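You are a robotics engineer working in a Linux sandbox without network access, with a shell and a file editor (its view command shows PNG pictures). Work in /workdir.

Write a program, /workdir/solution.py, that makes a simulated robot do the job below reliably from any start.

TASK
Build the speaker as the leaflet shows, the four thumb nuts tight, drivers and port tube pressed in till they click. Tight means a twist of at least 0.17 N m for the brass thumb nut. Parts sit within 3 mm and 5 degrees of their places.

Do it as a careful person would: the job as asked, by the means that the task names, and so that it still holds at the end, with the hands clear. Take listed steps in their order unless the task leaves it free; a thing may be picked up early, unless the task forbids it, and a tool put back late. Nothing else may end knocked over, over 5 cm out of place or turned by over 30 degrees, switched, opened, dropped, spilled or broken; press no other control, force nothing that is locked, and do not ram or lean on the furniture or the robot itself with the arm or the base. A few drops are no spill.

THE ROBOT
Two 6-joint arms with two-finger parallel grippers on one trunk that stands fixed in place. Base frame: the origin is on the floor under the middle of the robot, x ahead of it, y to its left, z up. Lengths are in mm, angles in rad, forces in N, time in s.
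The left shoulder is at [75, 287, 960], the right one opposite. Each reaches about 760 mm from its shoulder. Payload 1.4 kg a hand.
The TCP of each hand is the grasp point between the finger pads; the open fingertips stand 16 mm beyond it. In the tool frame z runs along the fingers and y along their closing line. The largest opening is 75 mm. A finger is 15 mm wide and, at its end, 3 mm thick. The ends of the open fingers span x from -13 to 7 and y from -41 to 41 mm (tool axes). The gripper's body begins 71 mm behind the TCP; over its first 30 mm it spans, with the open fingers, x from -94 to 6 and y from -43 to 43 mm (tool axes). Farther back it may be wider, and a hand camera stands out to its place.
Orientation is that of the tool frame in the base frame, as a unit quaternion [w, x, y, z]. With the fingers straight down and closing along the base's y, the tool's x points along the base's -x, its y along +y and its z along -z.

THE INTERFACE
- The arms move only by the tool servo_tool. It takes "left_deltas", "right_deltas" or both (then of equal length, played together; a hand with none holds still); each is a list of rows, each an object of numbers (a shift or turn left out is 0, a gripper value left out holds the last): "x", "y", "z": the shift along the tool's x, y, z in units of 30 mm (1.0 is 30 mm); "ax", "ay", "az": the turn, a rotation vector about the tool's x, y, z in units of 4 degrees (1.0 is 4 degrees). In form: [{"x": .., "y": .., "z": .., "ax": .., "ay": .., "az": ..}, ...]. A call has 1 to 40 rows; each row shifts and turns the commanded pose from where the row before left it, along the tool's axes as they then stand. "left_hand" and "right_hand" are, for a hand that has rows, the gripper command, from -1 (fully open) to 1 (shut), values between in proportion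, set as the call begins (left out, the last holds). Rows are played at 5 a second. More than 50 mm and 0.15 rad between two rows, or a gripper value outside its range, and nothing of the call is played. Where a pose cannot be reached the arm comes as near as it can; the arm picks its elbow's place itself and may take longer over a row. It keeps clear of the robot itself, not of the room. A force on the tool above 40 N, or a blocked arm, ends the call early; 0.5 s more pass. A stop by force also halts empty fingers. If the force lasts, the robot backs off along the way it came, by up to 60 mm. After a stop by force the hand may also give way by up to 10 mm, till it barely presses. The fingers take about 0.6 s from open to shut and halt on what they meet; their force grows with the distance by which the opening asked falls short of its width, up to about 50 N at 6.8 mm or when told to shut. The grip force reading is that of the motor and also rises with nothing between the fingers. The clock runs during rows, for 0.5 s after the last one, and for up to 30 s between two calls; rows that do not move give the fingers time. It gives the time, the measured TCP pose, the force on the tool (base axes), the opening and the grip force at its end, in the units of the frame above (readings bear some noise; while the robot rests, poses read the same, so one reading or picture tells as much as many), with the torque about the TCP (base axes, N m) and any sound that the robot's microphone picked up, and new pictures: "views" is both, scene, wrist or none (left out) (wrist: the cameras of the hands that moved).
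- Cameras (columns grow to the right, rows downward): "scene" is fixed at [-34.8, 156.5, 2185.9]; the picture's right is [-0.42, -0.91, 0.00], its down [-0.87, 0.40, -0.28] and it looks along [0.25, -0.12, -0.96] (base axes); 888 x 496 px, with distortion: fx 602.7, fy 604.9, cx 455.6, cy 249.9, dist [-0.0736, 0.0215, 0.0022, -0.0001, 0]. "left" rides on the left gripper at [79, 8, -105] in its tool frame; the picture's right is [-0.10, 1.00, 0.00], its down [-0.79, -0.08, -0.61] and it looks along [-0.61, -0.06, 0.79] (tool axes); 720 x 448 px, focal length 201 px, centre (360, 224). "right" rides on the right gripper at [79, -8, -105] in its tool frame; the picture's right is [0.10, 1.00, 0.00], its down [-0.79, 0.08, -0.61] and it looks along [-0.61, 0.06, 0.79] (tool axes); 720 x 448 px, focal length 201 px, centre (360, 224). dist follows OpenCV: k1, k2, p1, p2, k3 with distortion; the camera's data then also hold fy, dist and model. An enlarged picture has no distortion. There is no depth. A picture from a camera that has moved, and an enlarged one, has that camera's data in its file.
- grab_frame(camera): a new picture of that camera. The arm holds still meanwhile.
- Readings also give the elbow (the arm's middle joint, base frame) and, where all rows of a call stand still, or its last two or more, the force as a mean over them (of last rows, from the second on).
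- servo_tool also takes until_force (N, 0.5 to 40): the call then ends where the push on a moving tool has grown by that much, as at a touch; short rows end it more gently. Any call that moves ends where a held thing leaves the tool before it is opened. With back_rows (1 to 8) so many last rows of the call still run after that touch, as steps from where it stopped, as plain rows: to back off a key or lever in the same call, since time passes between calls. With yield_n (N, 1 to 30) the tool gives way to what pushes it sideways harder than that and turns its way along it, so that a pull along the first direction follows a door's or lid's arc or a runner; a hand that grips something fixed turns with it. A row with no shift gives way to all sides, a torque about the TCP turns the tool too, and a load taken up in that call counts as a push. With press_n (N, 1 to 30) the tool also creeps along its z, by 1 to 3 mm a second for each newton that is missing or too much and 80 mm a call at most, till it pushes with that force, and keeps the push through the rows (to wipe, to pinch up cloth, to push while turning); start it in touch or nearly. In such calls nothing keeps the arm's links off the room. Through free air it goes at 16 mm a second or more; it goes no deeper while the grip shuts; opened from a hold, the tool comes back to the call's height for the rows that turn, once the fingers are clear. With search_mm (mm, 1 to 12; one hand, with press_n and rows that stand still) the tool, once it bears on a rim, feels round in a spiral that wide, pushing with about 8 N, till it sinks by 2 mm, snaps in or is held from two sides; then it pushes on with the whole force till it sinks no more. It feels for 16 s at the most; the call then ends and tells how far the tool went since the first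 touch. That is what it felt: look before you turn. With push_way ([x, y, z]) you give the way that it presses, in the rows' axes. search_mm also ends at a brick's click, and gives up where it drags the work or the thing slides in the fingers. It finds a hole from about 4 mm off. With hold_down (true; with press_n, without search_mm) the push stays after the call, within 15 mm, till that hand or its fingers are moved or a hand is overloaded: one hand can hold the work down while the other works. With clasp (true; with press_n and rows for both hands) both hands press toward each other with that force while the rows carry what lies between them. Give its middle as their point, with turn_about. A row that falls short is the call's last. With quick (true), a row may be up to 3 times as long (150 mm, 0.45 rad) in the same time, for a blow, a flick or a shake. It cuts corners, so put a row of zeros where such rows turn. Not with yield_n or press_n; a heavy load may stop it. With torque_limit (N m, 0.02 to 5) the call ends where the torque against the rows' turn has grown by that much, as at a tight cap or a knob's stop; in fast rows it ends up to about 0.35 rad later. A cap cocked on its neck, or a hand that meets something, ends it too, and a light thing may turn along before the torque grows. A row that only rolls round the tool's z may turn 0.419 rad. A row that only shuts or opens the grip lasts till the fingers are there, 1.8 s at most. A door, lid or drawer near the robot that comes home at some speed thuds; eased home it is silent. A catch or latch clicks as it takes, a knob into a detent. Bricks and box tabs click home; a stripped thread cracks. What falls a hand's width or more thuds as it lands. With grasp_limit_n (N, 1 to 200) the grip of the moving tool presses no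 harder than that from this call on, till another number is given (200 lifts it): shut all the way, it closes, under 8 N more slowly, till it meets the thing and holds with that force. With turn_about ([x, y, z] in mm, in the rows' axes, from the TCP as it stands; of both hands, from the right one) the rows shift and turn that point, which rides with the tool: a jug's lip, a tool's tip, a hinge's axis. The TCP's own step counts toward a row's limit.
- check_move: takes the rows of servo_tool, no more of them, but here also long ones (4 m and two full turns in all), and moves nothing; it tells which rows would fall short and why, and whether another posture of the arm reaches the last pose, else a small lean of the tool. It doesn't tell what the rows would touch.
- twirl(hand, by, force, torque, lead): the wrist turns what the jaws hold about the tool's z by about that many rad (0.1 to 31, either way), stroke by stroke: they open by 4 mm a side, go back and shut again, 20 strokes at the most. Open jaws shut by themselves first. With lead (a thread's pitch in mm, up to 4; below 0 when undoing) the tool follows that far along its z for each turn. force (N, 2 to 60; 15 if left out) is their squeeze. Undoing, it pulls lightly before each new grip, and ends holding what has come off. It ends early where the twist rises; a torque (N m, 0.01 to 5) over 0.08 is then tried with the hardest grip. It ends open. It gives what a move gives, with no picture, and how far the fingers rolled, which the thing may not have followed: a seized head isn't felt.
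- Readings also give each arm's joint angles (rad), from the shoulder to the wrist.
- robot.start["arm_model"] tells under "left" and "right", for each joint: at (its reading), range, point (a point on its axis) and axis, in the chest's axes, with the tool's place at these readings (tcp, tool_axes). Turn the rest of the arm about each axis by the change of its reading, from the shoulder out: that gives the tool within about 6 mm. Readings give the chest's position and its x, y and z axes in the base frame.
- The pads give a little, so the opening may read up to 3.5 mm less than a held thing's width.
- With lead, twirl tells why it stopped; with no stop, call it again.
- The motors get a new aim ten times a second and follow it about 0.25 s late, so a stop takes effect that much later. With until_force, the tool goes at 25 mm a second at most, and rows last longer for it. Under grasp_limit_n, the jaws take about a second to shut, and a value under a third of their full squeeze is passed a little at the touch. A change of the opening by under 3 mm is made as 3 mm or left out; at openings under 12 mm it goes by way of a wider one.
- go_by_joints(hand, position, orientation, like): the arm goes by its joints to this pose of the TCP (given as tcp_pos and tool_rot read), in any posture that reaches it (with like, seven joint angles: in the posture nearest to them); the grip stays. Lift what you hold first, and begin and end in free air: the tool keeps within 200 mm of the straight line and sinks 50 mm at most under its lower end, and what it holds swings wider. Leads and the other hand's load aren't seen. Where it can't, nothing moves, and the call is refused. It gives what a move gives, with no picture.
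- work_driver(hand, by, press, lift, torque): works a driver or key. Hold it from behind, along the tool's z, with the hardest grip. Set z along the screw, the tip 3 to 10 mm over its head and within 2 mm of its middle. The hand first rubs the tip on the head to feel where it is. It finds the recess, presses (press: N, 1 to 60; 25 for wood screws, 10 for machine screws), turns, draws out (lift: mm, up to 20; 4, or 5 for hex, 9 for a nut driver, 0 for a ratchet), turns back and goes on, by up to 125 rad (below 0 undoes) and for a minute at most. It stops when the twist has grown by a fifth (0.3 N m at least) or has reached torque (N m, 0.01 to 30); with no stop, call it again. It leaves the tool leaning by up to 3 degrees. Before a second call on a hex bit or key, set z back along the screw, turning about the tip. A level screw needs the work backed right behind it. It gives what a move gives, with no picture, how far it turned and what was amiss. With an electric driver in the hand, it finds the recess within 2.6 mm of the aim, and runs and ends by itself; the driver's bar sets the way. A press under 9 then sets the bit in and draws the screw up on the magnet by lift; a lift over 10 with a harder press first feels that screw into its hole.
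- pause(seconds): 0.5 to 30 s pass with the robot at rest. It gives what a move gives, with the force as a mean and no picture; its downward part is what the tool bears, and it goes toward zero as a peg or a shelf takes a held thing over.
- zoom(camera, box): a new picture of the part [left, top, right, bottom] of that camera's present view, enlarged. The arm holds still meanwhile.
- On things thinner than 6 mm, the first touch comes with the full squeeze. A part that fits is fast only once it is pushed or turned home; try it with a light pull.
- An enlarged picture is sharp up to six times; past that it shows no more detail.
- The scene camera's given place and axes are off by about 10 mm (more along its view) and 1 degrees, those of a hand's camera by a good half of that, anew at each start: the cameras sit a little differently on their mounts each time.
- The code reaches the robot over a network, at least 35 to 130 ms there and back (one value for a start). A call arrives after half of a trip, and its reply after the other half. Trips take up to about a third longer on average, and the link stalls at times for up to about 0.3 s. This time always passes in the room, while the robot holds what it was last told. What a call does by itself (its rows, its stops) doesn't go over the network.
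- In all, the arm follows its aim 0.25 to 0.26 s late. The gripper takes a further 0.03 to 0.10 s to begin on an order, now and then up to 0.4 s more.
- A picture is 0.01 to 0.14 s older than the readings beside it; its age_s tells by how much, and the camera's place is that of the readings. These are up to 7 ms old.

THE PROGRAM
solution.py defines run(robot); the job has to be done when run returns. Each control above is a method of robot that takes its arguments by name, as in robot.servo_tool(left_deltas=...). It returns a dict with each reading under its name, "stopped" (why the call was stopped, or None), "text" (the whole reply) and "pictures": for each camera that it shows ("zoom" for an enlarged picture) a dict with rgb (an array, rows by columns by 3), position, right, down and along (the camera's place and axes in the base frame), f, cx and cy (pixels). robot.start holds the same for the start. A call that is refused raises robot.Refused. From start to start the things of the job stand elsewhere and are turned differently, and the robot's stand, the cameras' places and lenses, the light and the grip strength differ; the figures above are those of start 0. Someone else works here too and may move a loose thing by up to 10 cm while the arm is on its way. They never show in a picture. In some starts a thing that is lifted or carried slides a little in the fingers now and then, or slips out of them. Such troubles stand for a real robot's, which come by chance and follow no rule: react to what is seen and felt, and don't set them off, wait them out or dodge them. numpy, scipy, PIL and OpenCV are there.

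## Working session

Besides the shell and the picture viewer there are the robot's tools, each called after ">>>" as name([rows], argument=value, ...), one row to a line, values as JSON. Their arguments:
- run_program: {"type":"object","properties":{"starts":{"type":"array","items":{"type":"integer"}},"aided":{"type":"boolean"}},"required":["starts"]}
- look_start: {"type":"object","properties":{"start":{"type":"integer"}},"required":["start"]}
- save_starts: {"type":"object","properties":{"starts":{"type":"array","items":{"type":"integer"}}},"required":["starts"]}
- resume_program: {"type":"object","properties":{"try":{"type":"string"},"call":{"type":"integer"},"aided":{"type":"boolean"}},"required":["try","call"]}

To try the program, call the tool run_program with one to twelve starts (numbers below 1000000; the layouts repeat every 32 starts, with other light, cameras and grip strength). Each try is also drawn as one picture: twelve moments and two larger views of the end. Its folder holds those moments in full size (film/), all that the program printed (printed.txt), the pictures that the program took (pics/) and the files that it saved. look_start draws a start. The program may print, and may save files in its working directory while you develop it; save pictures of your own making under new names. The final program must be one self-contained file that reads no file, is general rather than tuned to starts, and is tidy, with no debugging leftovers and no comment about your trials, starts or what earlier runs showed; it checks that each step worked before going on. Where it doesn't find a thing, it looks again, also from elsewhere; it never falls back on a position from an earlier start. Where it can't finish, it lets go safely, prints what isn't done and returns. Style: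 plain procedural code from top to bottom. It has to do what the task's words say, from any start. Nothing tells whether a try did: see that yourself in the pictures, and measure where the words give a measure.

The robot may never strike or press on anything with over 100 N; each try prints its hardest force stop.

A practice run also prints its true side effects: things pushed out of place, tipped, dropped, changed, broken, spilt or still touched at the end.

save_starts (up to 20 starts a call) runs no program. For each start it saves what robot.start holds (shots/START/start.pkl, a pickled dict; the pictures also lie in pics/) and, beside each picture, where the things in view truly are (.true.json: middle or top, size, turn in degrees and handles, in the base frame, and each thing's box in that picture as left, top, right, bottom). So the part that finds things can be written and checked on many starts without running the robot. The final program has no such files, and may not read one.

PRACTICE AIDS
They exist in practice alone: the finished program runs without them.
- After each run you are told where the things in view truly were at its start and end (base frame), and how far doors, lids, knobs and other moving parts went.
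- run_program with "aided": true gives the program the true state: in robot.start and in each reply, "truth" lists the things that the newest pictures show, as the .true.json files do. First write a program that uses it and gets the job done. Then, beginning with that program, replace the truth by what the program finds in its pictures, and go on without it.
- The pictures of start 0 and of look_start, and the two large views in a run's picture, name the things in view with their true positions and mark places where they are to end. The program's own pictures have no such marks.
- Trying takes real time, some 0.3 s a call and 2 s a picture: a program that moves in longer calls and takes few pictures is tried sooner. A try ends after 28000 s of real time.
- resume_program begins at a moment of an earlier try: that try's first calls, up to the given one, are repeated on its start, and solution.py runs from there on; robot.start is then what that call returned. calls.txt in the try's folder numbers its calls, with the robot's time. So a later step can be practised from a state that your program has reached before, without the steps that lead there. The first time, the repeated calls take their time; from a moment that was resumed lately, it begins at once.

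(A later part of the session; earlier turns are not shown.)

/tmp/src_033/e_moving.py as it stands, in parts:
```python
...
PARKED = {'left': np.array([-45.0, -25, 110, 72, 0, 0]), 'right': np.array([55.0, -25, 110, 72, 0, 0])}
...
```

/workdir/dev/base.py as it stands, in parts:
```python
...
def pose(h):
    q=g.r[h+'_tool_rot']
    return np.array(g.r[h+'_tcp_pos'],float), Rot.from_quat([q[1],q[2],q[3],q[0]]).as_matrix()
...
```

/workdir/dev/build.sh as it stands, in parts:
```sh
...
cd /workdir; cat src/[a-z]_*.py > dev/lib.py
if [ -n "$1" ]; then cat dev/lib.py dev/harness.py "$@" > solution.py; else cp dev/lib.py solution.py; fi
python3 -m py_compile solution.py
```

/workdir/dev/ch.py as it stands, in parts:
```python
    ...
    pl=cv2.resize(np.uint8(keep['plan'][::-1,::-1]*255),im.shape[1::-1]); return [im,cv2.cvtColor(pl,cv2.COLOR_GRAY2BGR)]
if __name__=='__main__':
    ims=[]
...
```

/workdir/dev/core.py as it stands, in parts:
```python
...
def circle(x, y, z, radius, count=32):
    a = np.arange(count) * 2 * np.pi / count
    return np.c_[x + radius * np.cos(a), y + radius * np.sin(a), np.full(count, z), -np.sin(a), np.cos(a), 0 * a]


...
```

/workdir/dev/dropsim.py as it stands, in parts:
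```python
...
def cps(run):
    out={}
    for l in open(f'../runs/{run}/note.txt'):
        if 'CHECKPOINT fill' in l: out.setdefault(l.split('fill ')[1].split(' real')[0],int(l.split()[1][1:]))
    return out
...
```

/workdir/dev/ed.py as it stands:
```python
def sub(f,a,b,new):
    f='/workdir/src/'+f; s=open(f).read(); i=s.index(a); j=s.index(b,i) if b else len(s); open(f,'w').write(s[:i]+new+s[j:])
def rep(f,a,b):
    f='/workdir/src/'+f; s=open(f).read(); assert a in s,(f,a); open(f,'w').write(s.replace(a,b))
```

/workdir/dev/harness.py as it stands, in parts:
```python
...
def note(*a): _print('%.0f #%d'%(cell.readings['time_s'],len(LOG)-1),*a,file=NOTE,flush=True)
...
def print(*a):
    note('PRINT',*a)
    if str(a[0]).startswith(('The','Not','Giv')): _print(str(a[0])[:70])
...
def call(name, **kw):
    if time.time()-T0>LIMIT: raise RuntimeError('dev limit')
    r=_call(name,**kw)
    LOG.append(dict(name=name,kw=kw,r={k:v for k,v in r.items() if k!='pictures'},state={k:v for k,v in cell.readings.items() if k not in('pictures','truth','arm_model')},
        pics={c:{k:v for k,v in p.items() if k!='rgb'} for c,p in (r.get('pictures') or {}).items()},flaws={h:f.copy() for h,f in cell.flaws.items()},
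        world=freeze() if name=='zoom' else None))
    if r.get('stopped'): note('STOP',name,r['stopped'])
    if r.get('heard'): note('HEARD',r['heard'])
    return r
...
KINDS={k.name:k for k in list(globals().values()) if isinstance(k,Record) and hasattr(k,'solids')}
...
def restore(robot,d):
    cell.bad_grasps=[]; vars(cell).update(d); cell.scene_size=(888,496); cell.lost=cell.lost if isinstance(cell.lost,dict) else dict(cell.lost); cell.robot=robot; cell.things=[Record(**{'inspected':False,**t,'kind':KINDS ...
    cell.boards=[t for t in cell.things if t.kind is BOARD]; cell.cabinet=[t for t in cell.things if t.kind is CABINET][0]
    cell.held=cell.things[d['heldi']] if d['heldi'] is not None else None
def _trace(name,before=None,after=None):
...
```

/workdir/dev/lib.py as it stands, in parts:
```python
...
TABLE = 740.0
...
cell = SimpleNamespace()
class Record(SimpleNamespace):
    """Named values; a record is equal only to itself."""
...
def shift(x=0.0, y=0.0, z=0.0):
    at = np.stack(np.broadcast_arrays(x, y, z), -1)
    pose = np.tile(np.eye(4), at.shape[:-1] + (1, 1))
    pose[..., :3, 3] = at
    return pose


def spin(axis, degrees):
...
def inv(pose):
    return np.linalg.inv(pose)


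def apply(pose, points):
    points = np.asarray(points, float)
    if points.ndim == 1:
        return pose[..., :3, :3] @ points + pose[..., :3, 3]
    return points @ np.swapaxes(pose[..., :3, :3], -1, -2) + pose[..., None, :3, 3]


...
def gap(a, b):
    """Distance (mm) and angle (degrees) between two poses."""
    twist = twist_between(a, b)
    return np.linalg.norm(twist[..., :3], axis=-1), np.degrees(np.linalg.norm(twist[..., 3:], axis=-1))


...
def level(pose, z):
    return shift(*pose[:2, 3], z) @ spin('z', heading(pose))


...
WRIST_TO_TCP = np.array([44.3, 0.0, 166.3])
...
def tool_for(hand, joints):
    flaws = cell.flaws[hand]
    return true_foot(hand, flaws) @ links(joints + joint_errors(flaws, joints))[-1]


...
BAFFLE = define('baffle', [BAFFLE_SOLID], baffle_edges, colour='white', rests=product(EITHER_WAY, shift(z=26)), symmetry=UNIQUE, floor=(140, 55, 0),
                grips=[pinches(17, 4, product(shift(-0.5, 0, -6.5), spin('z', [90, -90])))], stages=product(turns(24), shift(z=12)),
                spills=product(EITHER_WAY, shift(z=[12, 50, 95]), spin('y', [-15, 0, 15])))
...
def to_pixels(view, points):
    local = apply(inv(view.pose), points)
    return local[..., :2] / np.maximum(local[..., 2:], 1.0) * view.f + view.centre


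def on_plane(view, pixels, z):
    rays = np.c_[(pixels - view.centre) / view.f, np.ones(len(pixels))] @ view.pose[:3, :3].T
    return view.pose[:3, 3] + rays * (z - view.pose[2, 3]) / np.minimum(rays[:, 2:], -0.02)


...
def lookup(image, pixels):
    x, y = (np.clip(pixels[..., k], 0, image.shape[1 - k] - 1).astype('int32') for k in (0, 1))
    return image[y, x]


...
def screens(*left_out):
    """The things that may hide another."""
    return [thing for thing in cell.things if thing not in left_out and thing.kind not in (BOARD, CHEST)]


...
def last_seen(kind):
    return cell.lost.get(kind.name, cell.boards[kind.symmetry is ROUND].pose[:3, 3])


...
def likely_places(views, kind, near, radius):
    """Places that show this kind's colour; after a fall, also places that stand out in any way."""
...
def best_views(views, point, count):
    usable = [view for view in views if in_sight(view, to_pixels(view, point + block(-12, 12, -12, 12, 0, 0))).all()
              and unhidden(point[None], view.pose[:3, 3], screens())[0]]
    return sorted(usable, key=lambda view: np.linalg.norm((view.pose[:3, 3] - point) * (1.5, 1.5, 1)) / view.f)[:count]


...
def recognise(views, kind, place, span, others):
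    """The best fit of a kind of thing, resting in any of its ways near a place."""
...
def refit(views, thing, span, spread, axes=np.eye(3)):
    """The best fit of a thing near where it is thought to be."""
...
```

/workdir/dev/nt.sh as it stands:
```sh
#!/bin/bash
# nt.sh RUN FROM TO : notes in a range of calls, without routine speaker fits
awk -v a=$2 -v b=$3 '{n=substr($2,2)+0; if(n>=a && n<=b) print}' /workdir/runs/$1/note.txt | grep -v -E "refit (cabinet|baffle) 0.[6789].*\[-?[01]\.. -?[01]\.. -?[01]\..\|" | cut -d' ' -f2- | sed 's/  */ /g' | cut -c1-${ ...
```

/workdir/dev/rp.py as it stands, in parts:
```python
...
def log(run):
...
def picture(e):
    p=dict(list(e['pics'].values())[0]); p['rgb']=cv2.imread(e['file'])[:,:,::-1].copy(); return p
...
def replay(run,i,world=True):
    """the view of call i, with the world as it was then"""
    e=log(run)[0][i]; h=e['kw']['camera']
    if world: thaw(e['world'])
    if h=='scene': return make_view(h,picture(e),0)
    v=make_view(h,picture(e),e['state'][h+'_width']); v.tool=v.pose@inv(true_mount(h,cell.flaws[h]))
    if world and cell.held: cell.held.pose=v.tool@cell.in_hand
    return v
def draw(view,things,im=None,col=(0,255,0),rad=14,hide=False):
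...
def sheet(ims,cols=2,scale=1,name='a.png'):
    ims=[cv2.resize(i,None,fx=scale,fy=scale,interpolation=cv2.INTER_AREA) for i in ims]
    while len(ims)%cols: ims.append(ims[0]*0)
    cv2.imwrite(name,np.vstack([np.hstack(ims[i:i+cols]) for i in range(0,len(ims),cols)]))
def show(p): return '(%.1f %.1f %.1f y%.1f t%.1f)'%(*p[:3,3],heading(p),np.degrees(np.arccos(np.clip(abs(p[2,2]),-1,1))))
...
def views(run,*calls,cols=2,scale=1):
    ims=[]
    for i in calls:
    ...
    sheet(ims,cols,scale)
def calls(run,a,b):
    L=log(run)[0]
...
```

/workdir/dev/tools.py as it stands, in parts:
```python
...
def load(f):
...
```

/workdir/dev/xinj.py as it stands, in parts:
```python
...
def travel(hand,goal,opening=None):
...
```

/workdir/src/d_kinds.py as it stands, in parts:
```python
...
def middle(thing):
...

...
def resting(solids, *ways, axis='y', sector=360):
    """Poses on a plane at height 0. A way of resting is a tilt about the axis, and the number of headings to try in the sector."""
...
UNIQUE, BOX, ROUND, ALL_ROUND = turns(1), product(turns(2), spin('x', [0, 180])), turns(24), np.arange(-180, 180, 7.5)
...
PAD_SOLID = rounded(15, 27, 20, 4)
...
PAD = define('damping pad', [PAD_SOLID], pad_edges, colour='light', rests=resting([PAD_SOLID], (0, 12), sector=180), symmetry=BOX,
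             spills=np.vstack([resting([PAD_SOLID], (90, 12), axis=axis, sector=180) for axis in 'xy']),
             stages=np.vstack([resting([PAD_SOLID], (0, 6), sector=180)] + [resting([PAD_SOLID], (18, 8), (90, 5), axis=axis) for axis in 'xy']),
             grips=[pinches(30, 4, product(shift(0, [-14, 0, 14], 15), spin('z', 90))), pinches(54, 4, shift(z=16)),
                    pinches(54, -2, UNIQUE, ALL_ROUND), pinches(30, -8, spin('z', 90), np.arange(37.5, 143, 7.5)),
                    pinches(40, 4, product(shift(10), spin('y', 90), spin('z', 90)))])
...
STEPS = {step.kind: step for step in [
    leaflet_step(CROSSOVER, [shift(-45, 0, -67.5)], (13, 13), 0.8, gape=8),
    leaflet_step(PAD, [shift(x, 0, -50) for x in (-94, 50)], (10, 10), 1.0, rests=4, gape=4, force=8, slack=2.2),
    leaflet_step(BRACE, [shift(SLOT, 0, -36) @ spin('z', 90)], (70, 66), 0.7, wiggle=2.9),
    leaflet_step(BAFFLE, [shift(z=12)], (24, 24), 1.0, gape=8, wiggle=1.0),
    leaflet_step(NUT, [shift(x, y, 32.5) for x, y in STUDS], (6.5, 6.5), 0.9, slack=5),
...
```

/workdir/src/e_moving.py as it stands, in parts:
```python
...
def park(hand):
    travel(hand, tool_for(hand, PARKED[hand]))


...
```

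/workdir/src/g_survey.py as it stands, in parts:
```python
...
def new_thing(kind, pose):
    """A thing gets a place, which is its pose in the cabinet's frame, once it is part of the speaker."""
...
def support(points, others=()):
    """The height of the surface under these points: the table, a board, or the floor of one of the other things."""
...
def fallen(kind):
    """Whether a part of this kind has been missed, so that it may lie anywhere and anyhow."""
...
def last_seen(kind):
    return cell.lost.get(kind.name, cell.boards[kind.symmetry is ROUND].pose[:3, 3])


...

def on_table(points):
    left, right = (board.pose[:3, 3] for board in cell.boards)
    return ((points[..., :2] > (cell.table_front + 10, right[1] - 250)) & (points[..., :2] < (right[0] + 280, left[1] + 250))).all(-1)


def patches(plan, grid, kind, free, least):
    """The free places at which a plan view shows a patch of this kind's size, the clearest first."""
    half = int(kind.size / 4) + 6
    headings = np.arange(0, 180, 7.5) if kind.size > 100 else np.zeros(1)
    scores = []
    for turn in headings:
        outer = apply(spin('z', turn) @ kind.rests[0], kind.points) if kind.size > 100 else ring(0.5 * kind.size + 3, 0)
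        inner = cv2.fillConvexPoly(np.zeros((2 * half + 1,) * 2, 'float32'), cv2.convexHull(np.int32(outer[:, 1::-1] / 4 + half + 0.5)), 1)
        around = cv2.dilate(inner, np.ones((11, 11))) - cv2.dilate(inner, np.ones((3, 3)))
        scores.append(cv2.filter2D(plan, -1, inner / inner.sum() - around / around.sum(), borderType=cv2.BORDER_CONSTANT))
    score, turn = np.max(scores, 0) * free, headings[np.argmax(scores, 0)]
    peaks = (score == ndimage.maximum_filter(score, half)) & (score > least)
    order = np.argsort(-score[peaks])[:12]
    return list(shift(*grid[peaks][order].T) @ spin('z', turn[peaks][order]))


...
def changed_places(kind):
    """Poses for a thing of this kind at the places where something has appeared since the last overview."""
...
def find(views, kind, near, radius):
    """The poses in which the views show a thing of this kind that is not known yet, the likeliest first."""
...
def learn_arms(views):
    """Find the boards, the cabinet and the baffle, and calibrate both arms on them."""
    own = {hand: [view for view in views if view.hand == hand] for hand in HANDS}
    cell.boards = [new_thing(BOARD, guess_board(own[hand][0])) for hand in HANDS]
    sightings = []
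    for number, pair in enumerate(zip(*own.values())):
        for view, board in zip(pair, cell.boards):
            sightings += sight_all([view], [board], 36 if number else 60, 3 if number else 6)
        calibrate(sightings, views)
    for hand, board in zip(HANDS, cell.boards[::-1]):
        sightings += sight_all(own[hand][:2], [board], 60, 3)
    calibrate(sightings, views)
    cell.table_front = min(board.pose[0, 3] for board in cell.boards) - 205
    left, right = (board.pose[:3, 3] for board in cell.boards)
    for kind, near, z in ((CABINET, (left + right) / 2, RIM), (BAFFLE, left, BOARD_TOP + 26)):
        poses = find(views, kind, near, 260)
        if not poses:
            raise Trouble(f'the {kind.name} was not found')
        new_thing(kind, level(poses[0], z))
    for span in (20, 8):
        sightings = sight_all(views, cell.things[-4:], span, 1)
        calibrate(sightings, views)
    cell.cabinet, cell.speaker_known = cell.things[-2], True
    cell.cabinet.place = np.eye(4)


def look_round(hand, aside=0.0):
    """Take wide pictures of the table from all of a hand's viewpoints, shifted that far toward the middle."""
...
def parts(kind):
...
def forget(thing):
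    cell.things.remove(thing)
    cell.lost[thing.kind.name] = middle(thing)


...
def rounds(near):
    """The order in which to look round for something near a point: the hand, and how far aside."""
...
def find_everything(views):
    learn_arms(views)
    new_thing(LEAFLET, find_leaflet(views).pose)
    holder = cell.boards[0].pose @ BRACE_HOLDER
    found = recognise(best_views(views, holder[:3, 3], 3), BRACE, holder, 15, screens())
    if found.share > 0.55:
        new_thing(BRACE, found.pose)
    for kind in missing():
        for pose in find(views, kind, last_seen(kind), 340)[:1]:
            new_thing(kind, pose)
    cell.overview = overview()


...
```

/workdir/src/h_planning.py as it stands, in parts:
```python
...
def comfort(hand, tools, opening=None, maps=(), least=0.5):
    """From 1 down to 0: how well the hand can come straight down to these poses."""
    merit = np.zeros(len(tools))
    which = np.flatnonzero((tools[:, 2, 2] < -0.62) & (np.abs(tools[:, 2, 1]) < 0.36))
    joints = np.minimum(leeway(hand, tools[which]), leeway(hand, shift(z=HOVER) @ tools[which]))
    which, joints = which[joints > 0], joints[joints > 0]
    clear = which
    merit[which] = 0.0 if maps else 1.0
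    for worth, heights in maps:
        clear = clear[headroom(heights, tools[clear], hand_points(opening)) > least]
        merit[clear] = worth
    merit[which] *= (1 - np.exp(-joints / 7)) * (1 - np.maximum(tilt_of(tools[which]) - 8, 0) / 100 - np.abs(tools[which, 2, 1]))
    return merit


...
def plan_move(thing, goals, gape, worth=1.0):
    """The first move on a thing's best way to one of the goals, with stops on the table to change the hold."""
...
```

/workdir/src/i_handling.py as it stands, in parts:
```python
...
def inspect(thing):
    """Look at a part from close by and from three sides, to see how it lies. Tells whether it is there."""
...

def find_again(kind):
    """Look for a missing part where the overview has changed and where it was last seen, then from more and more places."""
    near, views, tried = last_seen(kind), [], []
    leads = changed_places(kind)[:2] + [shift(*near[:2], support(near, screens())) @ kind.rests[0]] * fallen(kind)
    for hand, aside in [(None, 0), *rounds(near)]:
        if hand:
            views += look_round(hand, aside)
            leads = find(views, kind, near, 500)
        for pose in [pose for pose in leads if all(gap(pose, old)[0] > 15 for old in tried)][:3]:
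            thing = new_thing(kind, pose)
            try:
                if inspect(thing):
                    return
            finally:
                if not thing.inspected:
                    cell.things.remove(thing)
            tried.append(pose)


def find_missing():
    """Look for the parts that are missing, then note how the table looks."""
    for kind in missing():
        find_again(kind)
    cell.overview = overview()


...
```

```bash
cd /workdir/dev && python3 sumry.py 035; grep -h FELT ../runs/035*/note.txt | sed 's/.*\[//; s/|.*//' | awk '{printf "%s ",$3}'
```

```text
035_start65: CAr CRl. PAl!#81C+ PAl.+ PAl. BRl!#152C+ BRl>+ BRr... BAl. NUr!#251C+ NUr..+ NUr..+ NUr..+ NUr.8 WOr.P WOr.P TWr!#469C+ TWr.P TUr>!#524C+ TUr>+ TUr>+ TUr.P <#611 Not done: thumb nut, thumb nut, thumb nut,> 1347s
035_start67: CAl CRl. PAl!#83C+ PAl.+ PAl. BRl!#154C+ BRl>- (#191 lost BR)C-R+ BRr>+ BRr... BAl. NUr!#309C++ NUr...+ NUr..+ NUr>+ NUr.. NUr> (#446 lost NU) <#446 thumb nut is not where it was> LC+ NUr>+ NUr>+ NUl.. WOr!#540C+ WOr.P+ WOr.P TWr!#628C+ TWr.P TUr>!#678C+ TUr>+ TUr....P <#756 Not done: thumb nut, thumb nut, thumb nut,> 1749s
035_start69: CAr CRl. PAl!#83C++ PAl.. PAl>+ PAr. BRl!#182C+ BRl.. BAl.. NUr.. NUr... NUr.. NUr> NUr.7 WOr.P WOr.P TWr.pppppP TUr> TUr..P <#564 Not done: thumb nut, thumb nut, thumb nut,> 1159s
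035_start72: CAl CRl> CRl. PAl!#98C+ PAl...+ PAl <#156 r8 (left hand): held thing left tool; comm> (#156 lost PA) LC-+ PAl (#179 lost PA) <#179 damping pad is not where it was> LC <#187 r4 (left hand): arm was blocked; commanded> LC+ PAl (#204 lost PA) <#204 damping pad is not where it was> LC-+ PAl (#226 lost PA) <#226 damping pad is not where it was> LC <#232 r18 (left hand): arm was blocked; commande> LC+ PAl> (#249 lost PA) <#249 damping pad is not where it was> LC <#255 r18 (left hand): arm was blocked; commande> LC <#261 r18 (left hand): arm was blocked; commande> <#261 DEFEAT it did not work in 9 attempts> BRl.5 BAl. NUr!#338C+ NUr.7+ NUr>+ NUl..+ NUr..+ NUr> <#497 r5 (right hand): held thing left tool; com> (#497 lost NU) LC+ NUr>+ NUl... WOr>!#574C++ WOr>+ WOl.7P WOr>~ WOl.P TWl.P TUr>~ TUr>!#749C+ TUr>+ TUr>+ TUl.8P <#864 Not done: damping pad, thumb nut, thumb nu> 1987s
035_start74: CAr CRl. PAl!#82C+ PAr.+ PAl>+ PAr. BRl.8 BAl.. <#275 r3 (left hand): force on tool passed its l> L NUr!#290C++ NUr.5+ NUr.8+ NUr.. NUr>+ NUr>+ NUr... WOr.P WOr.P TWr.P TUr> TUr> TUr.P <#649 Not done: thumb nut, thumb nut, thumb nut,> 1430s
035_start76: CAl CRl. PAl. PAl. BRl!#125C+ BRl.... BAl.... NUr!#215C+ NUr>+ NUr....+ NUr..+ NUr....+ NUr>+ NUl.. WOr!#419C+ WOr.P+ WOr.P TWr.P TUr>!#536C+ TUr>+ TUr.P <#600 Not done: thumb nut, thumb nut, thumb nut,> 1346s
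035_start79: CAl CRl>!#61C-+ CRl. PAl. <#127 damping pad is off its place> L PAl. PAl. BRl. BAl. NUr!#228C--++ NUr..+ NUr>+ NUl.7+ NUr>+ NUr>+ NUr.5 NUr>+ NUl>+ NUl.12 WOr>!#570C--+ WOr>+ WOl..P+ WOr...P TWr.P TUr>!#735C+ TUr>+ TUr.5pP <#825 Not done: thumb nut, thumb nut, thumb nut,> 1885s
035_start85: CAr CRr. PAr!#82C--+ PAr.+ PAl. BRl.... BAl!#201C-RRRR <#268 DEFEAT a baffle was not found> <#268 Giving up: a baffle was not found> <#272 Not done: baffle, thumb nut, thumb nut, th> 732s
-0.7 0.4 -1.8 0.6 1.0 -0.3 2.5 -1.1 -0.3 -0.6 0.6 -0.5 1.0 1.1 2.5 0.1 -0.1 -1.2 -0.7 -0.3 1.4 1.7 -1.2 2.3 -0.2 -0.1 -1.7 1.3 0.1 -0.9 -0.5 0.5 -1.5 -1.5 -1.2 
```

```bash
cd /workdir/dev && ./nt.sh 035_start85 196 225 200 | grep -v -E "refit" | head -20; ./nt.sh 035_start72 136 190 170 | grep -v -E "refit (cab|parts)|CHECKP" | head -50
```

```text
#199 taken F [-3. 1.1 -3.3] T [ 0. 0.04 -0.01] w 20.1 g 60.1 
#199 INJECT baffle (463.4 152.8 812.1 y175.0 t18.4)
#201 PRINT dropped; trying again
#201 GET CLEAR F [-0.7 -0.5 -1.9] T [0. 0.02 0. ] w 0.0 g 44.5 
#201 FORGET baffle (468.8 151.9 810.4 y-94.5 t2.3)
#204 LOOK AGAIN
#205 CHECKPOINT fill baffle real 423 cpu 38
#207 CHANGED baffle [] TRUE ['461 161 768 y-92 t0'] cab ['390 -81 794 y-178 t0'] (389.1 -85.9 794.5 y0.0 t0.0)
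#207 INSPECT baffle (468.6 152.0 768.0 y0.0 t0.0)
#214 inspected False (468.6 152.0 768.0 y0.0 t0.0) up 1.00 TRUE ['461 161 768 y-92 t0']
#214 LOOK ROUND left 30
#137 refit damping pad 0.64 n112 [-1.4 -1.2 0.1|0.1 -0.1 -0.1]
#137 refit damping pad 0.78 n139 [-1.1 -0.6 0.4|2.7 -1.6 -0.1]
#140 INSPECT damping pad (344.8 492.1 767.1 y0.0 t0.0)
#146 refit damping pad 0.64 n114 [0.9 -2.7 0.5|-3.7 0.9 -0.5]
#146 refit damping pad 0.64 n115 [0.1 -0.7 -0.8|-0.4 -0.4 0.1]
#146 refit damping pad 0.64 n115 [0.1 -0.8 -0.5|-0.9 0.2 -0.0]
#146 refit damping pad 0.64 n115 [0.0 0.0 -0.0|0.1 0.1 0.1]
#146 inspected True (345.6 490.2 768.1 y66.3 t0.9) up 1.00 TRUE ['368 488 768 y-114 t0', '509 172 775 y-121 t0']
#146 TAKE damping pad (345.6 490.2 768.1 y66.3 t0.9) left span 30 (331.5 496.0 795.1 y156.2 t6.5) merit 0.98 final (417.8 52.6 779.0 y-120.5 t0.0)
#149 refit damping pad 0.73 n130 [-0.7 0.1 0.5|-1.8 -2.4 -0.1]
#152 taken F [ 2.9 2.4 -0.6] T [ 0.02 -0.04 -0.02] w 29.6 g 10.1 
#155 refit damping pad 0.66 n83 [0.1 -0.3 -0.8|-1.4 -2.5 -0.9]
#156 STOP servo_tool stopped in row 8 (left hand): the held thing left the tool; the commanded pose is now the measured one
#156 PRINT stopped in row 8 (left hand): the held thing left the tool; the commanded pose is now the measured one; trying again
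#156 GET CLEAR F [-0.9 1.2 -1.2] T [ 0.01 -0.03 -0.02] w 0.0 g 39.4 
#156 FORGET damping pad (415.7 53.6 793.1 y-120.9 t0.5)
#159 LOOK AGAIN
#162 CHANGED damping pad ['(318.0 492.0 768.0 y0.0 t0.0)', '(410.0 60.0 775.0 y0.0 t0.0)', '(374.0 504.0 768.0 y0.0 t0.0)', '(286.0 620.0 760.0 y0.0 t0.0)'] TRUE ['440 59
#162 INSPECT damping pad (318.0 492.0 768.0 y0.0 t0.0)
#168 refit damping pad 0.27 n48 [-6.5 0.0 3.1|0.5 -0.4 0.3]
#168 refit damping pad 0.22 n39 [0.2 3.5 -0.1|-1.6 -0.6 -1.3]
#168 refit damping pad 0.05 n7 [4.9 4.6 1.5|0.1 -0.4 0.2]
#168 refit damping pad 0.40 n75 [-0.1 0.1 -0.1|0.1 -0.1 -0.1]
#168 inspected False (318.0 492.0 768.0 y0.0 t0.0) up 1.00 TRUE ['440 59 779 y-121 t53', '509 172 775 y-121 t0']
#168 INSPECT damping pad (410.0 60.0 775.0 y0.0 t0.0)
#174 refit damping pad 0.25 n42 [3.2 -4.8 0.2|-0.1 -0.5 -1.5]
#174 refit damping pad 0.46 n79 [-0.2 5.1 2.6|0.2 -0.2 -0.2]
#174 refit damping pad 0.48 n79 [2.3 3.7 3.5|0.4 -0.3 0.3]
#174 refit damping pad 0.33 n53 [5.5 -3.3 0.8|-1.7 -1.7 -0.5]
#174 refit damping pad 0.60 n100 [0.2 -0.4 -0.3|-1.9 -1.2 0.5]
#174 inspected True (418.7 58.2 772.6 y59.1 t5.3) up 1.00 TRUE ['440 59 779 y-121 t53', '509 172 775 y-121 t0']
#176 TAKE damping pad (418.7 58.2 772.6 y59.1 t5.3) left span 30 (406.5 68.4 799.3 y149.8 t9.2) merit 0.89 final (417.6 52.9 779.0 y-120.6 t0.0)
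#178 refit damping pad 0.53 n71 [3.8 -5.2 -0.2|0.1 0.0 -0.9]
#179 refit damping pad 0.40 n49 [0.2 0.1 0.9|6.2 -2.6 0.3]
#179 FORGET damping pad (418.7 58.2 772.6 y59.1 t5.3)
#179 PRINT the damping pad is not where it was; trying again
#179 GET CLEAR F [0.2 0.8 0.5] T [ 0.01 0.01 -0.01] w 43.7 g 0.1 
#181 LOOK AGAIN
#184 CHANGED damping pad ['(294.0 620.0 760.0 y0.0 t0.0)'] TRUE ['440 59 779 y-121 t53', '509 172 775 y-121 t0'] cab ['466 100 794 y-121 t0'] (446.8 103.2 794.5 y0.0 t0.0
#184 INSPECT damping pad (294.0 620.0 760.0 y0.0 t0.0)
#187 STOP servo_tool stopped in row 4 (left hand): the arm was blocked; the commanded pose is now the measured one
#187 PRINT stopped in row 4 (left hand): the arm was blocked; the commanded pose is now the measured one; trying again
#187 GET CLEAR F [ 0.2 -0.4 -0.3] T [ 0. -0.01 0.02] w 59.6 g 0.0 
#189 LOOK AGAIN
```

```bash
cd /workdir/dev && python3 - <<'E'
from rp import *
views('035_start72',155,170,172,174,179,cols=3,scale=0.62)
a=cv2.imread('a.png'); 
im=picture(log('035_start85')[0][219])['rgb'][:,:,::-1] if log('035_start85')[0][219]['name']=='zoom' else picture(log('035_start85')[0][218])['rgb'][:,:,::-1]
a[a.shape[0]//2:,-446:]=cv2.resize(im,(446,a.shape[0]//2)); cv2.imwrite('a.png',a)
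calls('035_start72',185,188); calls('035_start72',230,232)
E
./nt.sh 035_start72 228 233 150; ./nt.sh 035_start85 214 268 150 | grep -v refit
```

```text
185 450.2 l 25 (292.0 613.9 870.4 y-135.5 t7.1) w 59.6 F -2.0 -2.0 2.0 T -0.09 0.01 -0.02 
186 zoom
187 451.7 l 23 (292.1 608.4 862.0 y-127.0 t5.9) w 59.6 F 0.0 -0.0 -0.0 T 0.0 -0.01 0.02 STOP
188 453.2 l 5 (292.2 606.4 896.0 y-127.1 t5.3) w 59.6 F -1.0 -1.0 -1.0 T 0.02 -0.01 -0.03 
230 568.6 l 29 (185.4 427.3 1033.7 y-134.4 t18.5) w 43.7 F 0.0 1.0 1.0 T -0.01 0.01 0.0 
231 zoom
232 574.2 l 25 (281.1 608.3 883.3 y-135.1 t5.3) w 59.6 F 0.0 0.0 1.0 T -0.03 0.0 0.01 STOP
#228 LOOK AGAIN
#229 CHECKPOINT fill damping pad real 468 cpu 51
#231 CHANGED damping pad ['(290.0 620.0 760.0 y0.0 t0.0)'] TRUE ['440 59 779 y-121 t53', '509 172 775 y-121 t0'] cab ['466 100 794 y-121 t0'] (447.0 1
#231 INSPECT damping pad (290.0 620.0 760.0 y0.0 t0.0)
#232 STOP servo_tool stopped in row 18 (left hand): the arm was blocked; the commanded pose is now the measured one
#232 PRINT stopped in row 18 (left hand): the arm was blocked; the commanded pose is now the measured one; trying again
#232 GET CLEAR F [0.1 0.5 1. ] T [-0.03 0. 0.01] w 59.6 g 0.0 
#214 inspected False (468.6 152.0 768.0 y0.0 t0.0) up 1.00 TRUE ['461 161 768 y-92 t0']
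#214 LOOK ROUND left 30
#227 LOOK ROUND right 30
#240 LOOK ROUND left -25
#253 LOOK ROUND right -25
#268 PRINT DEFEAT a baffle was not found
#268 PRINT Giving up: a baffle was not found
#268 GET CLEAR F [-0.2 -0.2 1.1] T [0.02 0.03 0.03] w 0.0 g 43.2 
```

View /workdir/dev/a.png

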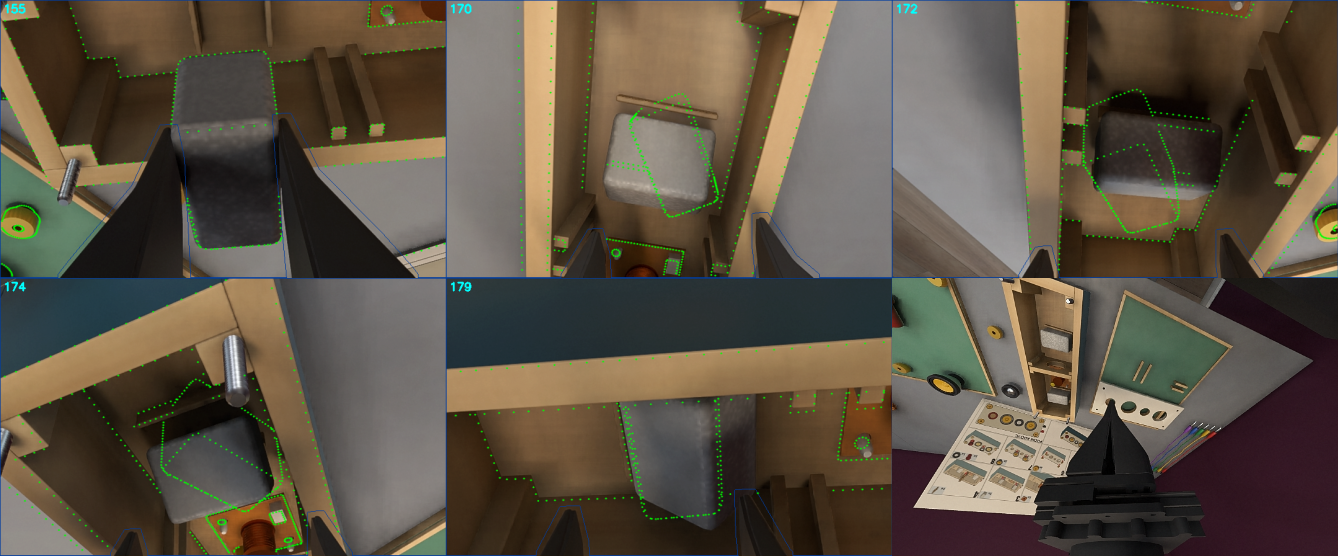

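```bash
cd /workdir/dev && cat > q.py <<'E'
from rp import *
run='035_start85'; L,E=log(run)
V=[replay(run,e['i']) for e in E if 214<e['i']<241]
print([t.kind.name for t in cell.things], cell.lost)
near=last_seen(BAFFLE)
for place in likely_places(V,BAFFLE,near,500)[:14:2]:
    close=best_views(V,place[:3,3],3); f=close and recognise(close,BAFFLE,place,24,screens())
    print(show(place),f and (show(f.pose),round(f.share,2),f.shown))
v=replay('035_start72',231); a=draw(v,[]); 
for z in (760,900,1050): cv2.circle(a,tuple(to_pixels(v,np.array([285,610,z])).astype(int).tolist()),4,(0,255,255),1)
b=cv2.resize(picture(log('035_start72')[0][186])['rgb'][:,:,::-1],a.shape[1::-1]); sheet([a,b],2,0.8)
print(log('035_start72')[0][232]['r']['text'][:900])
E
python3 q.py
```

```text
['chest', 'parts board', 'parts board', 'cabinet', 'leaflet', 'window brace', 'crossover', 'damping pad', 'thumb nut', 'thumb nut', 'thumb nut', 'thumb nut', 'woofer', 'woofer', 'tweeter', 'port tube', 'damping pad'] {'damping pad': array([318.99,  53.9 , 864.82]), 'baffle': array([468.62, 151.95, 804.37])}
(466.0 152.0 770.0 y82.5 t0.0) ('(466.0 154.2 773.3 y-94.6 t1.2)', np.float64(0.91), 894)
(334.0 -200.0 762.0 y0.0 t0.0) ('(322.0 -216.3 758.4 y179.8 t9.1)', np.float64(0.25), 1083)
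(490.0 -340.0 764.0 y97.5 t0.0) ('(511.5 -316.8 775.7 y96.7 t3.9)', np.float64(0.18), 1031)
(226.0 264.0 756.0 y90.0 t0.0) ('(203.7 272.0 769.4 y-91.4 t2.5)', np.float64(0.14), 873)
(230.0 164.0 764.0 y90.0 t0.0) ('(237.5 179.2 843.4 y-94.3 t0.8)', np.float64(0.14), 903)
time_s: 574.2
left_tcp_pos: [293.9, 624.6, 888.5]
left_tool_rot: [0.072, -0.377, 0.922, 0.053]
left_force: [0.1, 0.5, 1.0]
left_wrist_torque: [-0.03, 0.0, 0.01]
left_width: 59.6
left_grasp_force: 0.0
left_joint angles: [-0.922, 0.532, 0.0, 1.497, 0.934, 1.59, -0.147]
left_elbow: [153.0, 422.9, 1187.2]
right_tcp_pos: [173.8, -464.5, 1040.8]
right_tool_rot: [0.177, 0.455, 0.868, -0.092]
right_force: [0.0, 0.0, 0.8]
right_wrist_torque: [0.04, -0.02, -0.01]
right_width: 0.0
right_grasp_force: 39.4
right_joint angles: [-0.965, -0.44, 0.0, 1.927, 1.253, 1.569, 0.0]
right_elbow: [6.9, -223.9, 1198.9]
left joints allow a turn about the tool's z of: [1.92, -2.269]
the left forearm leant on something, up to 15 N
chest position: [0.0, 0.1, 960.2]
chest axes: [[1.0, 0.0, 0.0], [0.0, 1.0, 0.0001], [0.0, -0.0001, 1.0]]
stops so far: 2
stopped in row 18 (left hand): the arm was blocked; the commanded p
```

View /workdir/dev/a.png

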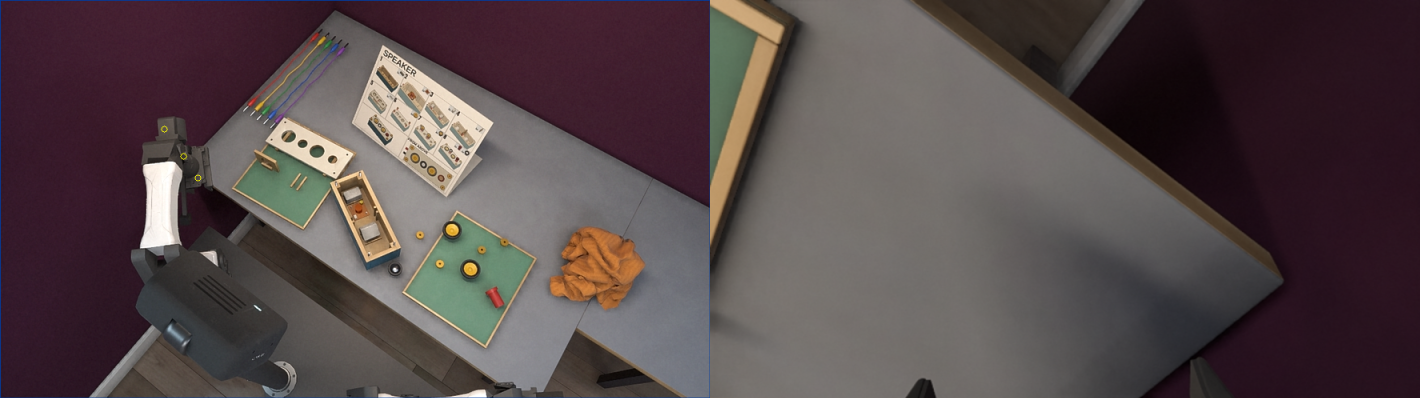

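```bash
cd /workdir/dev && cat > q.py <<'E'
from rp import *
import json,re,collections
v=replay('035_start72',186); s=720/888/0.8
P=on_plane(v,np.array([((1283-710)*s,281*448/398),((1130-710)*s,397*448/398),((905-710)*s,0)]),740); print(P.round(), apply(inv(cell.boards[1].pose),P).round(),show(cell.boards[0].pose),show(cell.boards[1].pose))
for n in range(32):
    T={}
    for f in glob.glob(f'../shots/{n}/pics/*true.json'):
        d=json.load(open(f)); d=d if isinstance(d,list) else d.get('things',d)
        for t in d: T[t['name']]=t
    r=T['driver parts board']; R=shift(*r['centre'])@spin('z',r['yaw']+90)
    pl=[apply(inv(R),T[k]['centre'])[:2].round().tolist() for k in ('blue plug',) if k in T]
    print(n,r['centre'][:2],r['yaw'],apply(inv(R),T['cabinet parts board']['centre'])[:2].round(),pl,end=' | ')
print(sorted(T))
C=collections.Counter()
for f in sorted(glob.glob('../runs/03[135]*/log.pkl')):
    for i,e in enumerate(pickle.load(open(f,'rb'))):
        for l in str(e['r'].get('text','')).split('\n'):
            if 'leant' in l or 'lean' in l and 'tool' not in l: print(f[8:19],i,l)
E
python3 q.py
```

```text
[[265. 710. 740.]
 [353. 708. 740.]
 [268. 542. 740.]] [[-208.  971.   -8.]
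 [-120.  967.   -8.]
 [-209.  803.   -8.]] (462.7 393.2 748.0 y4.8 t0.0) (491.7 -257.2 748.0 y1.1 t0.0)
0 [445.0, -212.0] -90.0 [ -9. 575.] [] | 1 [450.0, -388.0] -93.0 [-54. 667.] [] | 2 [444.0, -285.0] -95.0 [-61. 674.] [] | 3 [440.0, -324.0] -92.0 [-18. 668.] [] | 4 [404.0, -316.0] -90.0 [-36. 657.] [] | 5 [395.0, -412.0] -90.0 [  9. 624.] [] | 6 [447.0, -329.0] -86.0 [ 32. 655.] [] | Traceback (most recent call last):
  File "/workdir/dev/q.py", line 10, in <module>
    r=T['driver parts board']; R=shift(*r['centre'])@spin('z',r['yaw']+90)
      ~^^^^^^^^^^^^^^^^^^^^^^
KeyError: 'driver parts board'
```

```bash
cd /workdir/dev && cat > q.py <<'E'
from rp import *
import json,re,collections
for n in range(32):
    T={}
    for f in glob.glob(f'../shots/{n}/pics/*true.json'):
        d=json.load(open(f)); d=d if isinstance(d,list) else d.get('things',d)
        for t in d: T[t['name']]=t
    g=lambda k:(*np.int32(T[k]['centre'][:2]).tolist(),int(T[k]['yaw'])) if k in T else None
    if g('blue plug'): print(n,g('driver parts board'),g('cabinet parts board'),g('blue plug'),end=' | ')
for f in sorted(glob.glob('../runs/03[135]*/log.pkl')):
    for i,e in enumerate(pickle.load(open(f,'rb'))):
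        for l in str(e['r'].get('text','')).split('\n'):
            if 'leant' in l: print(f[8:19],i,l)
ims=[]
for run in sorted(glob.glob('../runs/035*')):
    run=run[8:]; L,E=log(run); i=[e['i'] for e in E if e['kw']['camera']=='scene'][0]; v=replay(run,i)
    v.pose[:3,3]+=np.mean([b.pose-refit([v],b,60,[60,60,1,.1,.1,2]).pose for b in cell.boards],0)[:3,3]
    r=cell.boards[1].pose[:3,3]; g=np.stack(np.broadcast_arrays(*np.mgrid[500:-300:-4,1100:600:-4],0),-1)+r*(1,1,0)+(0,0,740)
    im=np.uint8(lookup(v.smooth-12,to_pixels(v,g)).clip(0,255))[:,:,::-1].copy(); im[::3,(1100-968)//4]=(0,255,255); ims.append(im)
sheet(ims,8,1.3)
E
python3 q.py
```

```text
033_start81 598 the left forearm leant on something, up to 13 N
033_start81 600 the left forearm leant on something, up to 20 N
033_start81 938 the left forearm leant on something, up to 7 N
033_start81 940 the left forearm leant on something, up to 7 N
033_start81 976 the left forearm leant on something, up to 24 N
033_start81 977 the left forearm leant on something, up to 7 N
035_start72 185 the left forearm leant on something, up to 16 N
035_start72 187 the left forearm leant on something, up to 15 N
035_start72 188 the left forearm leant on something, up to 7 N
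035_start72 210 the left forearm leant on something, up to 19 N
035_start72 212 the left forearm leant on something, up to 10 N
035_start72 214 the left forearm leant on something, up to 15 N
035_start72 216 the left forearm leant on something, up to 15 N
035_start72 232 the left forearm leant on something, up to 15 N
035_start72 233 the left forearm leant on something, up to 6 N
035_start72 255 the left forearm leant on something, up to 10 N
035_start72 259 the left forearm leant on something, up to 5 N
035_start72 261 the left forearm leant on something, up to 10 N
035_start72 262 the left forearm leant on something, up to 4 N
```

View /workdir/dev/a.png

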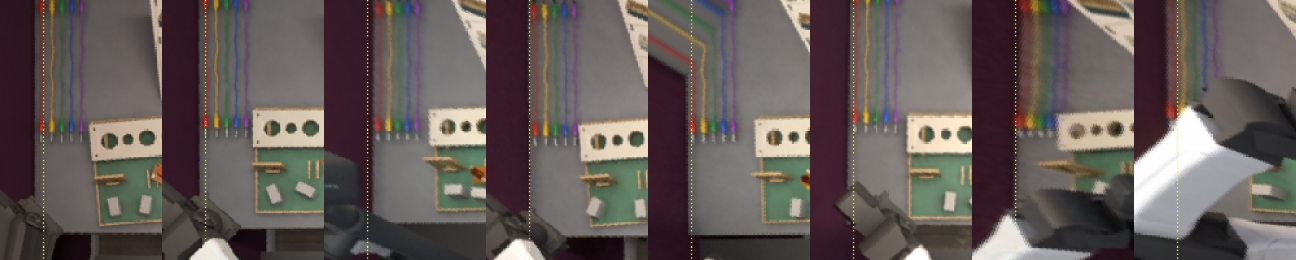

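```bash
cd /workdir/dev && python3 - <<'E'
from ed import *
rep('e_moving.py',"travel(hand, tool_for(hand, PARKED[hand]))","travel(hand, tool_for(hand, PARKED[hand]), 40)")
rep('g_survey.py',"return cell.lost.get(kind.name, cell.boards[kind.symmetry is ROUND].pose[:3, 3])","return cell.lost.get(kind.name, cell.boards[kind.symmetry is ROUND].pose)")
rep('g_survey.py',"cell.lost[thing.kind.name] = middle(thing)","cell.lost[thing.kind.name] = level(shift(*middle(thing) - thing.pose[:3, 3]) @ thing.pose, TABLE)")
rep('g_survey.py',"find(views, kind, last_seen(kind), 340)[:1]","find(views, kind, last_seen(kind)[:3, 3], 340)[:1]")
sub('g_survey.py','def on_table','def patches','''def on_table(points):
    right = cell.boards[1].pose[:3, 3]
    return ((points[..., :2] > (cell.table_front + 10, right[1] - 250)) & (points[..., :2] < (right[0] + 280, cell.wall - 110))).all(-1)


''')
rep('g_survey.py',"""    cell.table_front = min(board.pose[0, 3] for board in cell.boards) - 205
    left, right = (board.pose[:3, 3] for board in cell.boards)
""","""    left, right = (board.pose[:3, 3] for board in cell.boards)
    cell.table_front, cell.wall = min(left[0], right[0]) - 205, right[1] + 968
""")
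rep('g_survey.py','''"""Find the boards, the cabinet and the baffle, and calibrate both arms on them."""''','''"""Find the boards, the cabinet and the baffle, and calibrate both arms on them. The boards tell where the table ends."""''')
rep('h_planning.py',"""    which = np.flatnonzero((tools[:, 2, 2] < -0.62) & (np.abs(tools[:, 2, 1]) < 0.36))
""","""    which = np.flatnonzero((tools[:, 2, 2] < -0.62) & (np.abs(tools[:, 2, 1]) < 0.36) & (apply(tools, -WRIST_TO_TCP)[:, 1] < cell.wall - 125))
""")
sub('i_handling.py','def find_again','def find_missing','''def follow_leads(kind, poses):
    """Inspect these poses until a part of this kind is found at one. Tells whether it was."""
    for pose in poses:
        thing = new_thing(kind, pose)
        try:
            if inspect(thing):
                return True
        finally:
            if not thing.inspected:
                cell.things.remove(thing)
    return False


def find_again(kind):
    """Look for a missing part where the overview has changed and where it was last seen, then from more and more places."""
    last, views, tried = last_seen(kind), [], []
    near = last[:3, 3]
    if follow_leads(kind, changed_places(kind)[:2] + [level(last, support(near, screens())) @ kind.rests[0]] * fallen(kind)):
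        return
    for hand, aside in rounds(near):
        views += look_round(hand, aside)
        leads = [pose for pose in find(views, kind, near, 500) if all(gap(pose, old)[0] > 15 for old in tried)][:3]
        if follow_leads(kind, leads):
            return
        tried += leads


''')
rep('d_kinds.py',"spills=np.vstack([resting([PAD_SOLID], (90, 12), axis=axis, sector=180) for axis in 'xy']),","spills=np.vstack([resting([PAD_SOLID], (90, 12), axis=axis, sector=180) for axis in 'xy'] + [resting([PAD_SOLID], (28, 24), (55, 24))]),")
s=open('rp.py').read()
s=s.replace("    cell.held=cell.things[d['heldi']]","    if 'wall' not in d and cell.boards: cell.wall=cell.boards[1].pose[1,3]+968\n    cell.lost={k:v if v.ndim==2 else shift(*v) for k,v in cell.lost.items()}\n    cell.held=cell.things[d['heldi']]")
open('rp.py','w').write(s)
s=open('harness.py').read()
s=s.replace("    cell.held=cell.things[d['heldi']]","    cell.wall=cell.boards[1].pose[1,3]+968; cell.lost={k:v if v.ndim==2 else shift(*v) for k,v in cell.lost.items()}\n    cell.held=cell.things[d['heldi']]")
s=s.replace("    if r.get('heard')","    if 'leant' in str(r.get('text')): note('PRINT','LEANT')\n    if r.get('heard')")
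open('harness.py','w').write(s)
E
./build.sh dev/xinj.py
cat > insp.py <<'E'
from rp import *
import re,sys,time
def inspections(run):
    out=[]; 
    for l in open(f'../runs/{run}/note.txt'):
        w=l.split()
        if len(w)>2 and w[2]=='INSPECT': a=int(w[1][1:]); name=l.split('INSPECT ')[1].split(' (')[0]
        if len(w)>2 and w[2]=='inspected': out.append((name,a,int(w[1][1:]),w[3]=='True'))
    return out
def redo(run,name,a,b):
    L,E=log(run); I=[e['i'] for e in E if a<e['i']<=b]; V=[replay(run,i) for i in I]; k=KINDS[name]
    aim=[apply(v.tool,np.array([0,0,60+k.size])) for v in V][0]
    thing=min(parts(k),key=lambda t:np.linalg.norm(middle(t)-aim)); it=iter(V)
    lib.travel=lambda *a,**k:None; lib.look=lambda *a:next(it); keep=[]; R=lib.refit
    def rf(*a,**k): keep.append(R(*a,**k)); return keep[-1]
    lib.refit=rf; ok=inspect(thing); lib.refit=R
    T=[keep[i:i+3] for i in range(0,len(keep),3)]; fits=max(T,key=lambda f:sum(map(evidence,f)))
    return thing,ok,fits,V
if __name__=='__main__':
    thing,ok,fits,V=redo('035_start72','damping pad',168,174); print(ok,show(thing.pose),[round(f.share,2) for f in fits])
    sheet([draw(v,[Record(kind=PAD,pose=f.pose)],rad=20) for v,f in zip(V,fits)],3,0.6)
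    st=STEPS[PAD]; p=plan_move(thing,(cell.cabinet.pose@shift(z=4)@st.places[1])[None],st.gape); print(p.merit,p.span,p.opening,p.least,p.final,show(thing.pose@p.relabel@p.grasp))
E
python3 insp.py
```

```text
True (421.3 62.5 778.4 y60.7 t53.5) [np.float64(0.68), np.float64(0.82), np.float64(0.79)]
0.0 30 35 -6 True (440.4 75.8 793.9 y-13.0 t56.0)
```

View /workdir/dev/a.png

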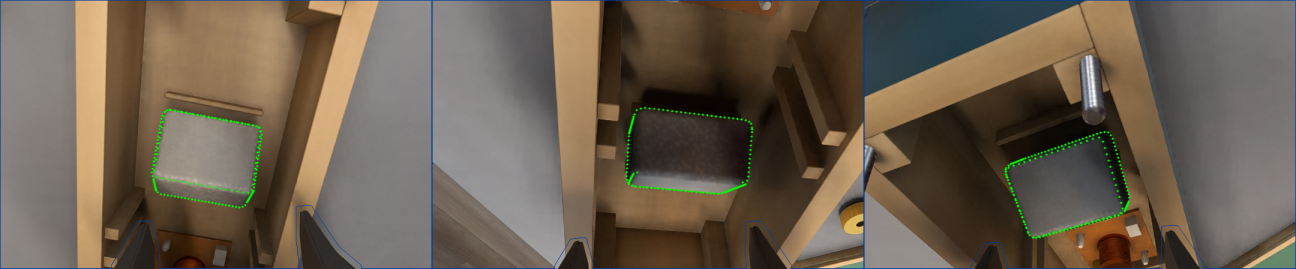

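```bash
cd /workdir/dev && grep -A44 "CHECKPOINT press tweeter" ../runs/035_start69/note.txt | grep -E " press |pressed" | head -26 | cut -d' ' -f2- | tr -s ' ' | paste -sd'|' | cut -c1-900; ./nt.sh 035_start74 262 280 130; grep -h " press " ../runs/035*/note.txt | grep -v CHECK | awk '{a[$4]+=($7<0?-$7:$7); n[$4]++} END{for(k in a) printf "%s:%d %.2f  ",k,n[k],a[k]/n[k]}'
```

```text
#457 CHECKPOINT press tweeter real 854 cpu 56|#461 press 10 F12 Tx -0.15|#462 press 14 F15 Tx -0.24|#463 press 18 F19 Tx -0.35|#464 press 22 F23 Tx -0.36|#465 press 26 F25 Tx -0.47|#466 press 30 F26 Tx -0.54|#467 pressed False|#467 CHECKPOINT press tweeter real 874 cpu 57|#471 press 10 F10 Tx -0.17|#472 press 14 F14 Tx -0.28|#473 press 18 F18 Tx -0.31|#474 press 22 F22 Tx -0.39|#475 press 26 F24 Tx -0.41|#476 press 30 F26 Tx -0.58|#477 pressed False|#477 CHECKPOINT press tweeter real 896 cpu 57|#481 press 10 F11 Tx -0.20|#482 press 14 F15 Tx -0.28|#483 press 18 F19 Tx -0.33|#484 press 22 F24 Tx -0.36|#485 press 26 F25 Tx -0.46|#486 press 30 F27 Tx -0.56|#487 pressed False|#487 CHECKPOINT press tweeter real 918 cpu 57|#491 press 10 F13 Tx -0.22
#262 off [0.6 -1.0 29.7|0.4 -0.3 -0.0] F [ 1. -3. -1.] w 20.1
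#263 off [0.1 0.5 25.3|-0.0 -0.1 0.1] F [ 2. -3. -2.] w 20.1
#263 PECK
#264 off [0.6 0.8 23.7|0.2 -0.3 0.2] F [ 0. -1. 1.] w 20.1
#265 off [1.1 1.2 24.6|0.2 -0.2 -0.0] F [ 4. -9. 1.] w 20.1
#267 off [0.6 0.6 27.4|0.0 0.2 0.1] F [ 2. -3. -2.] w 20.1
#267 PECK
#268 off [0.1 -1.2 23.4|0.1 -0.2 -0.0] F [ 0. -3. 0.] w 20.1
#269 off [-0.2 -2.2 19.7|0.1 -0.1 -0.3] F [ 2. -4. -1.] w 20.1
#270 off [-0.6 -0.6 4.0|-0.0 0.2 -0.4] F [-0. 0. -0.] w 20.1
#270 let go F [-0.5 0.3 -0.4] T [ 0.02 0.06 -0.04] w 20.1 g 55.1 
#274 CHECKPOINT fill thumb nut real 577 cpu 40
#275 STOP servo_tool stopped in row 3 (left hand): the force on the tool passed its limit at 40 N (the readings are from after the
#275 PRINT stopped in row 3 (left hand): the force on the tool passed its limit at 40 N (the readings are from after the stop); th
#275 GET CLEAR F [-4.4 7.8 -1.1] T [-0.03 -0.05 -0.02] w 25.1 g 0.1 
#277 LOOK AGAIN
#278 CHECKPOINT fill thumb nut real 587 cpu 40
#280 TAKE thumb nut (554.6 -222.0 753.6 y4.5 t3.2) right span 23.9 (554.7 -223.5 760.5 y79.1 t7.2) merit 0.74 final (476.3 -214.1 
10:34 0.07  14:34 0.09  18:33 0.14  22:17 0.21  26:8 0.40  30:7 0.52  
```

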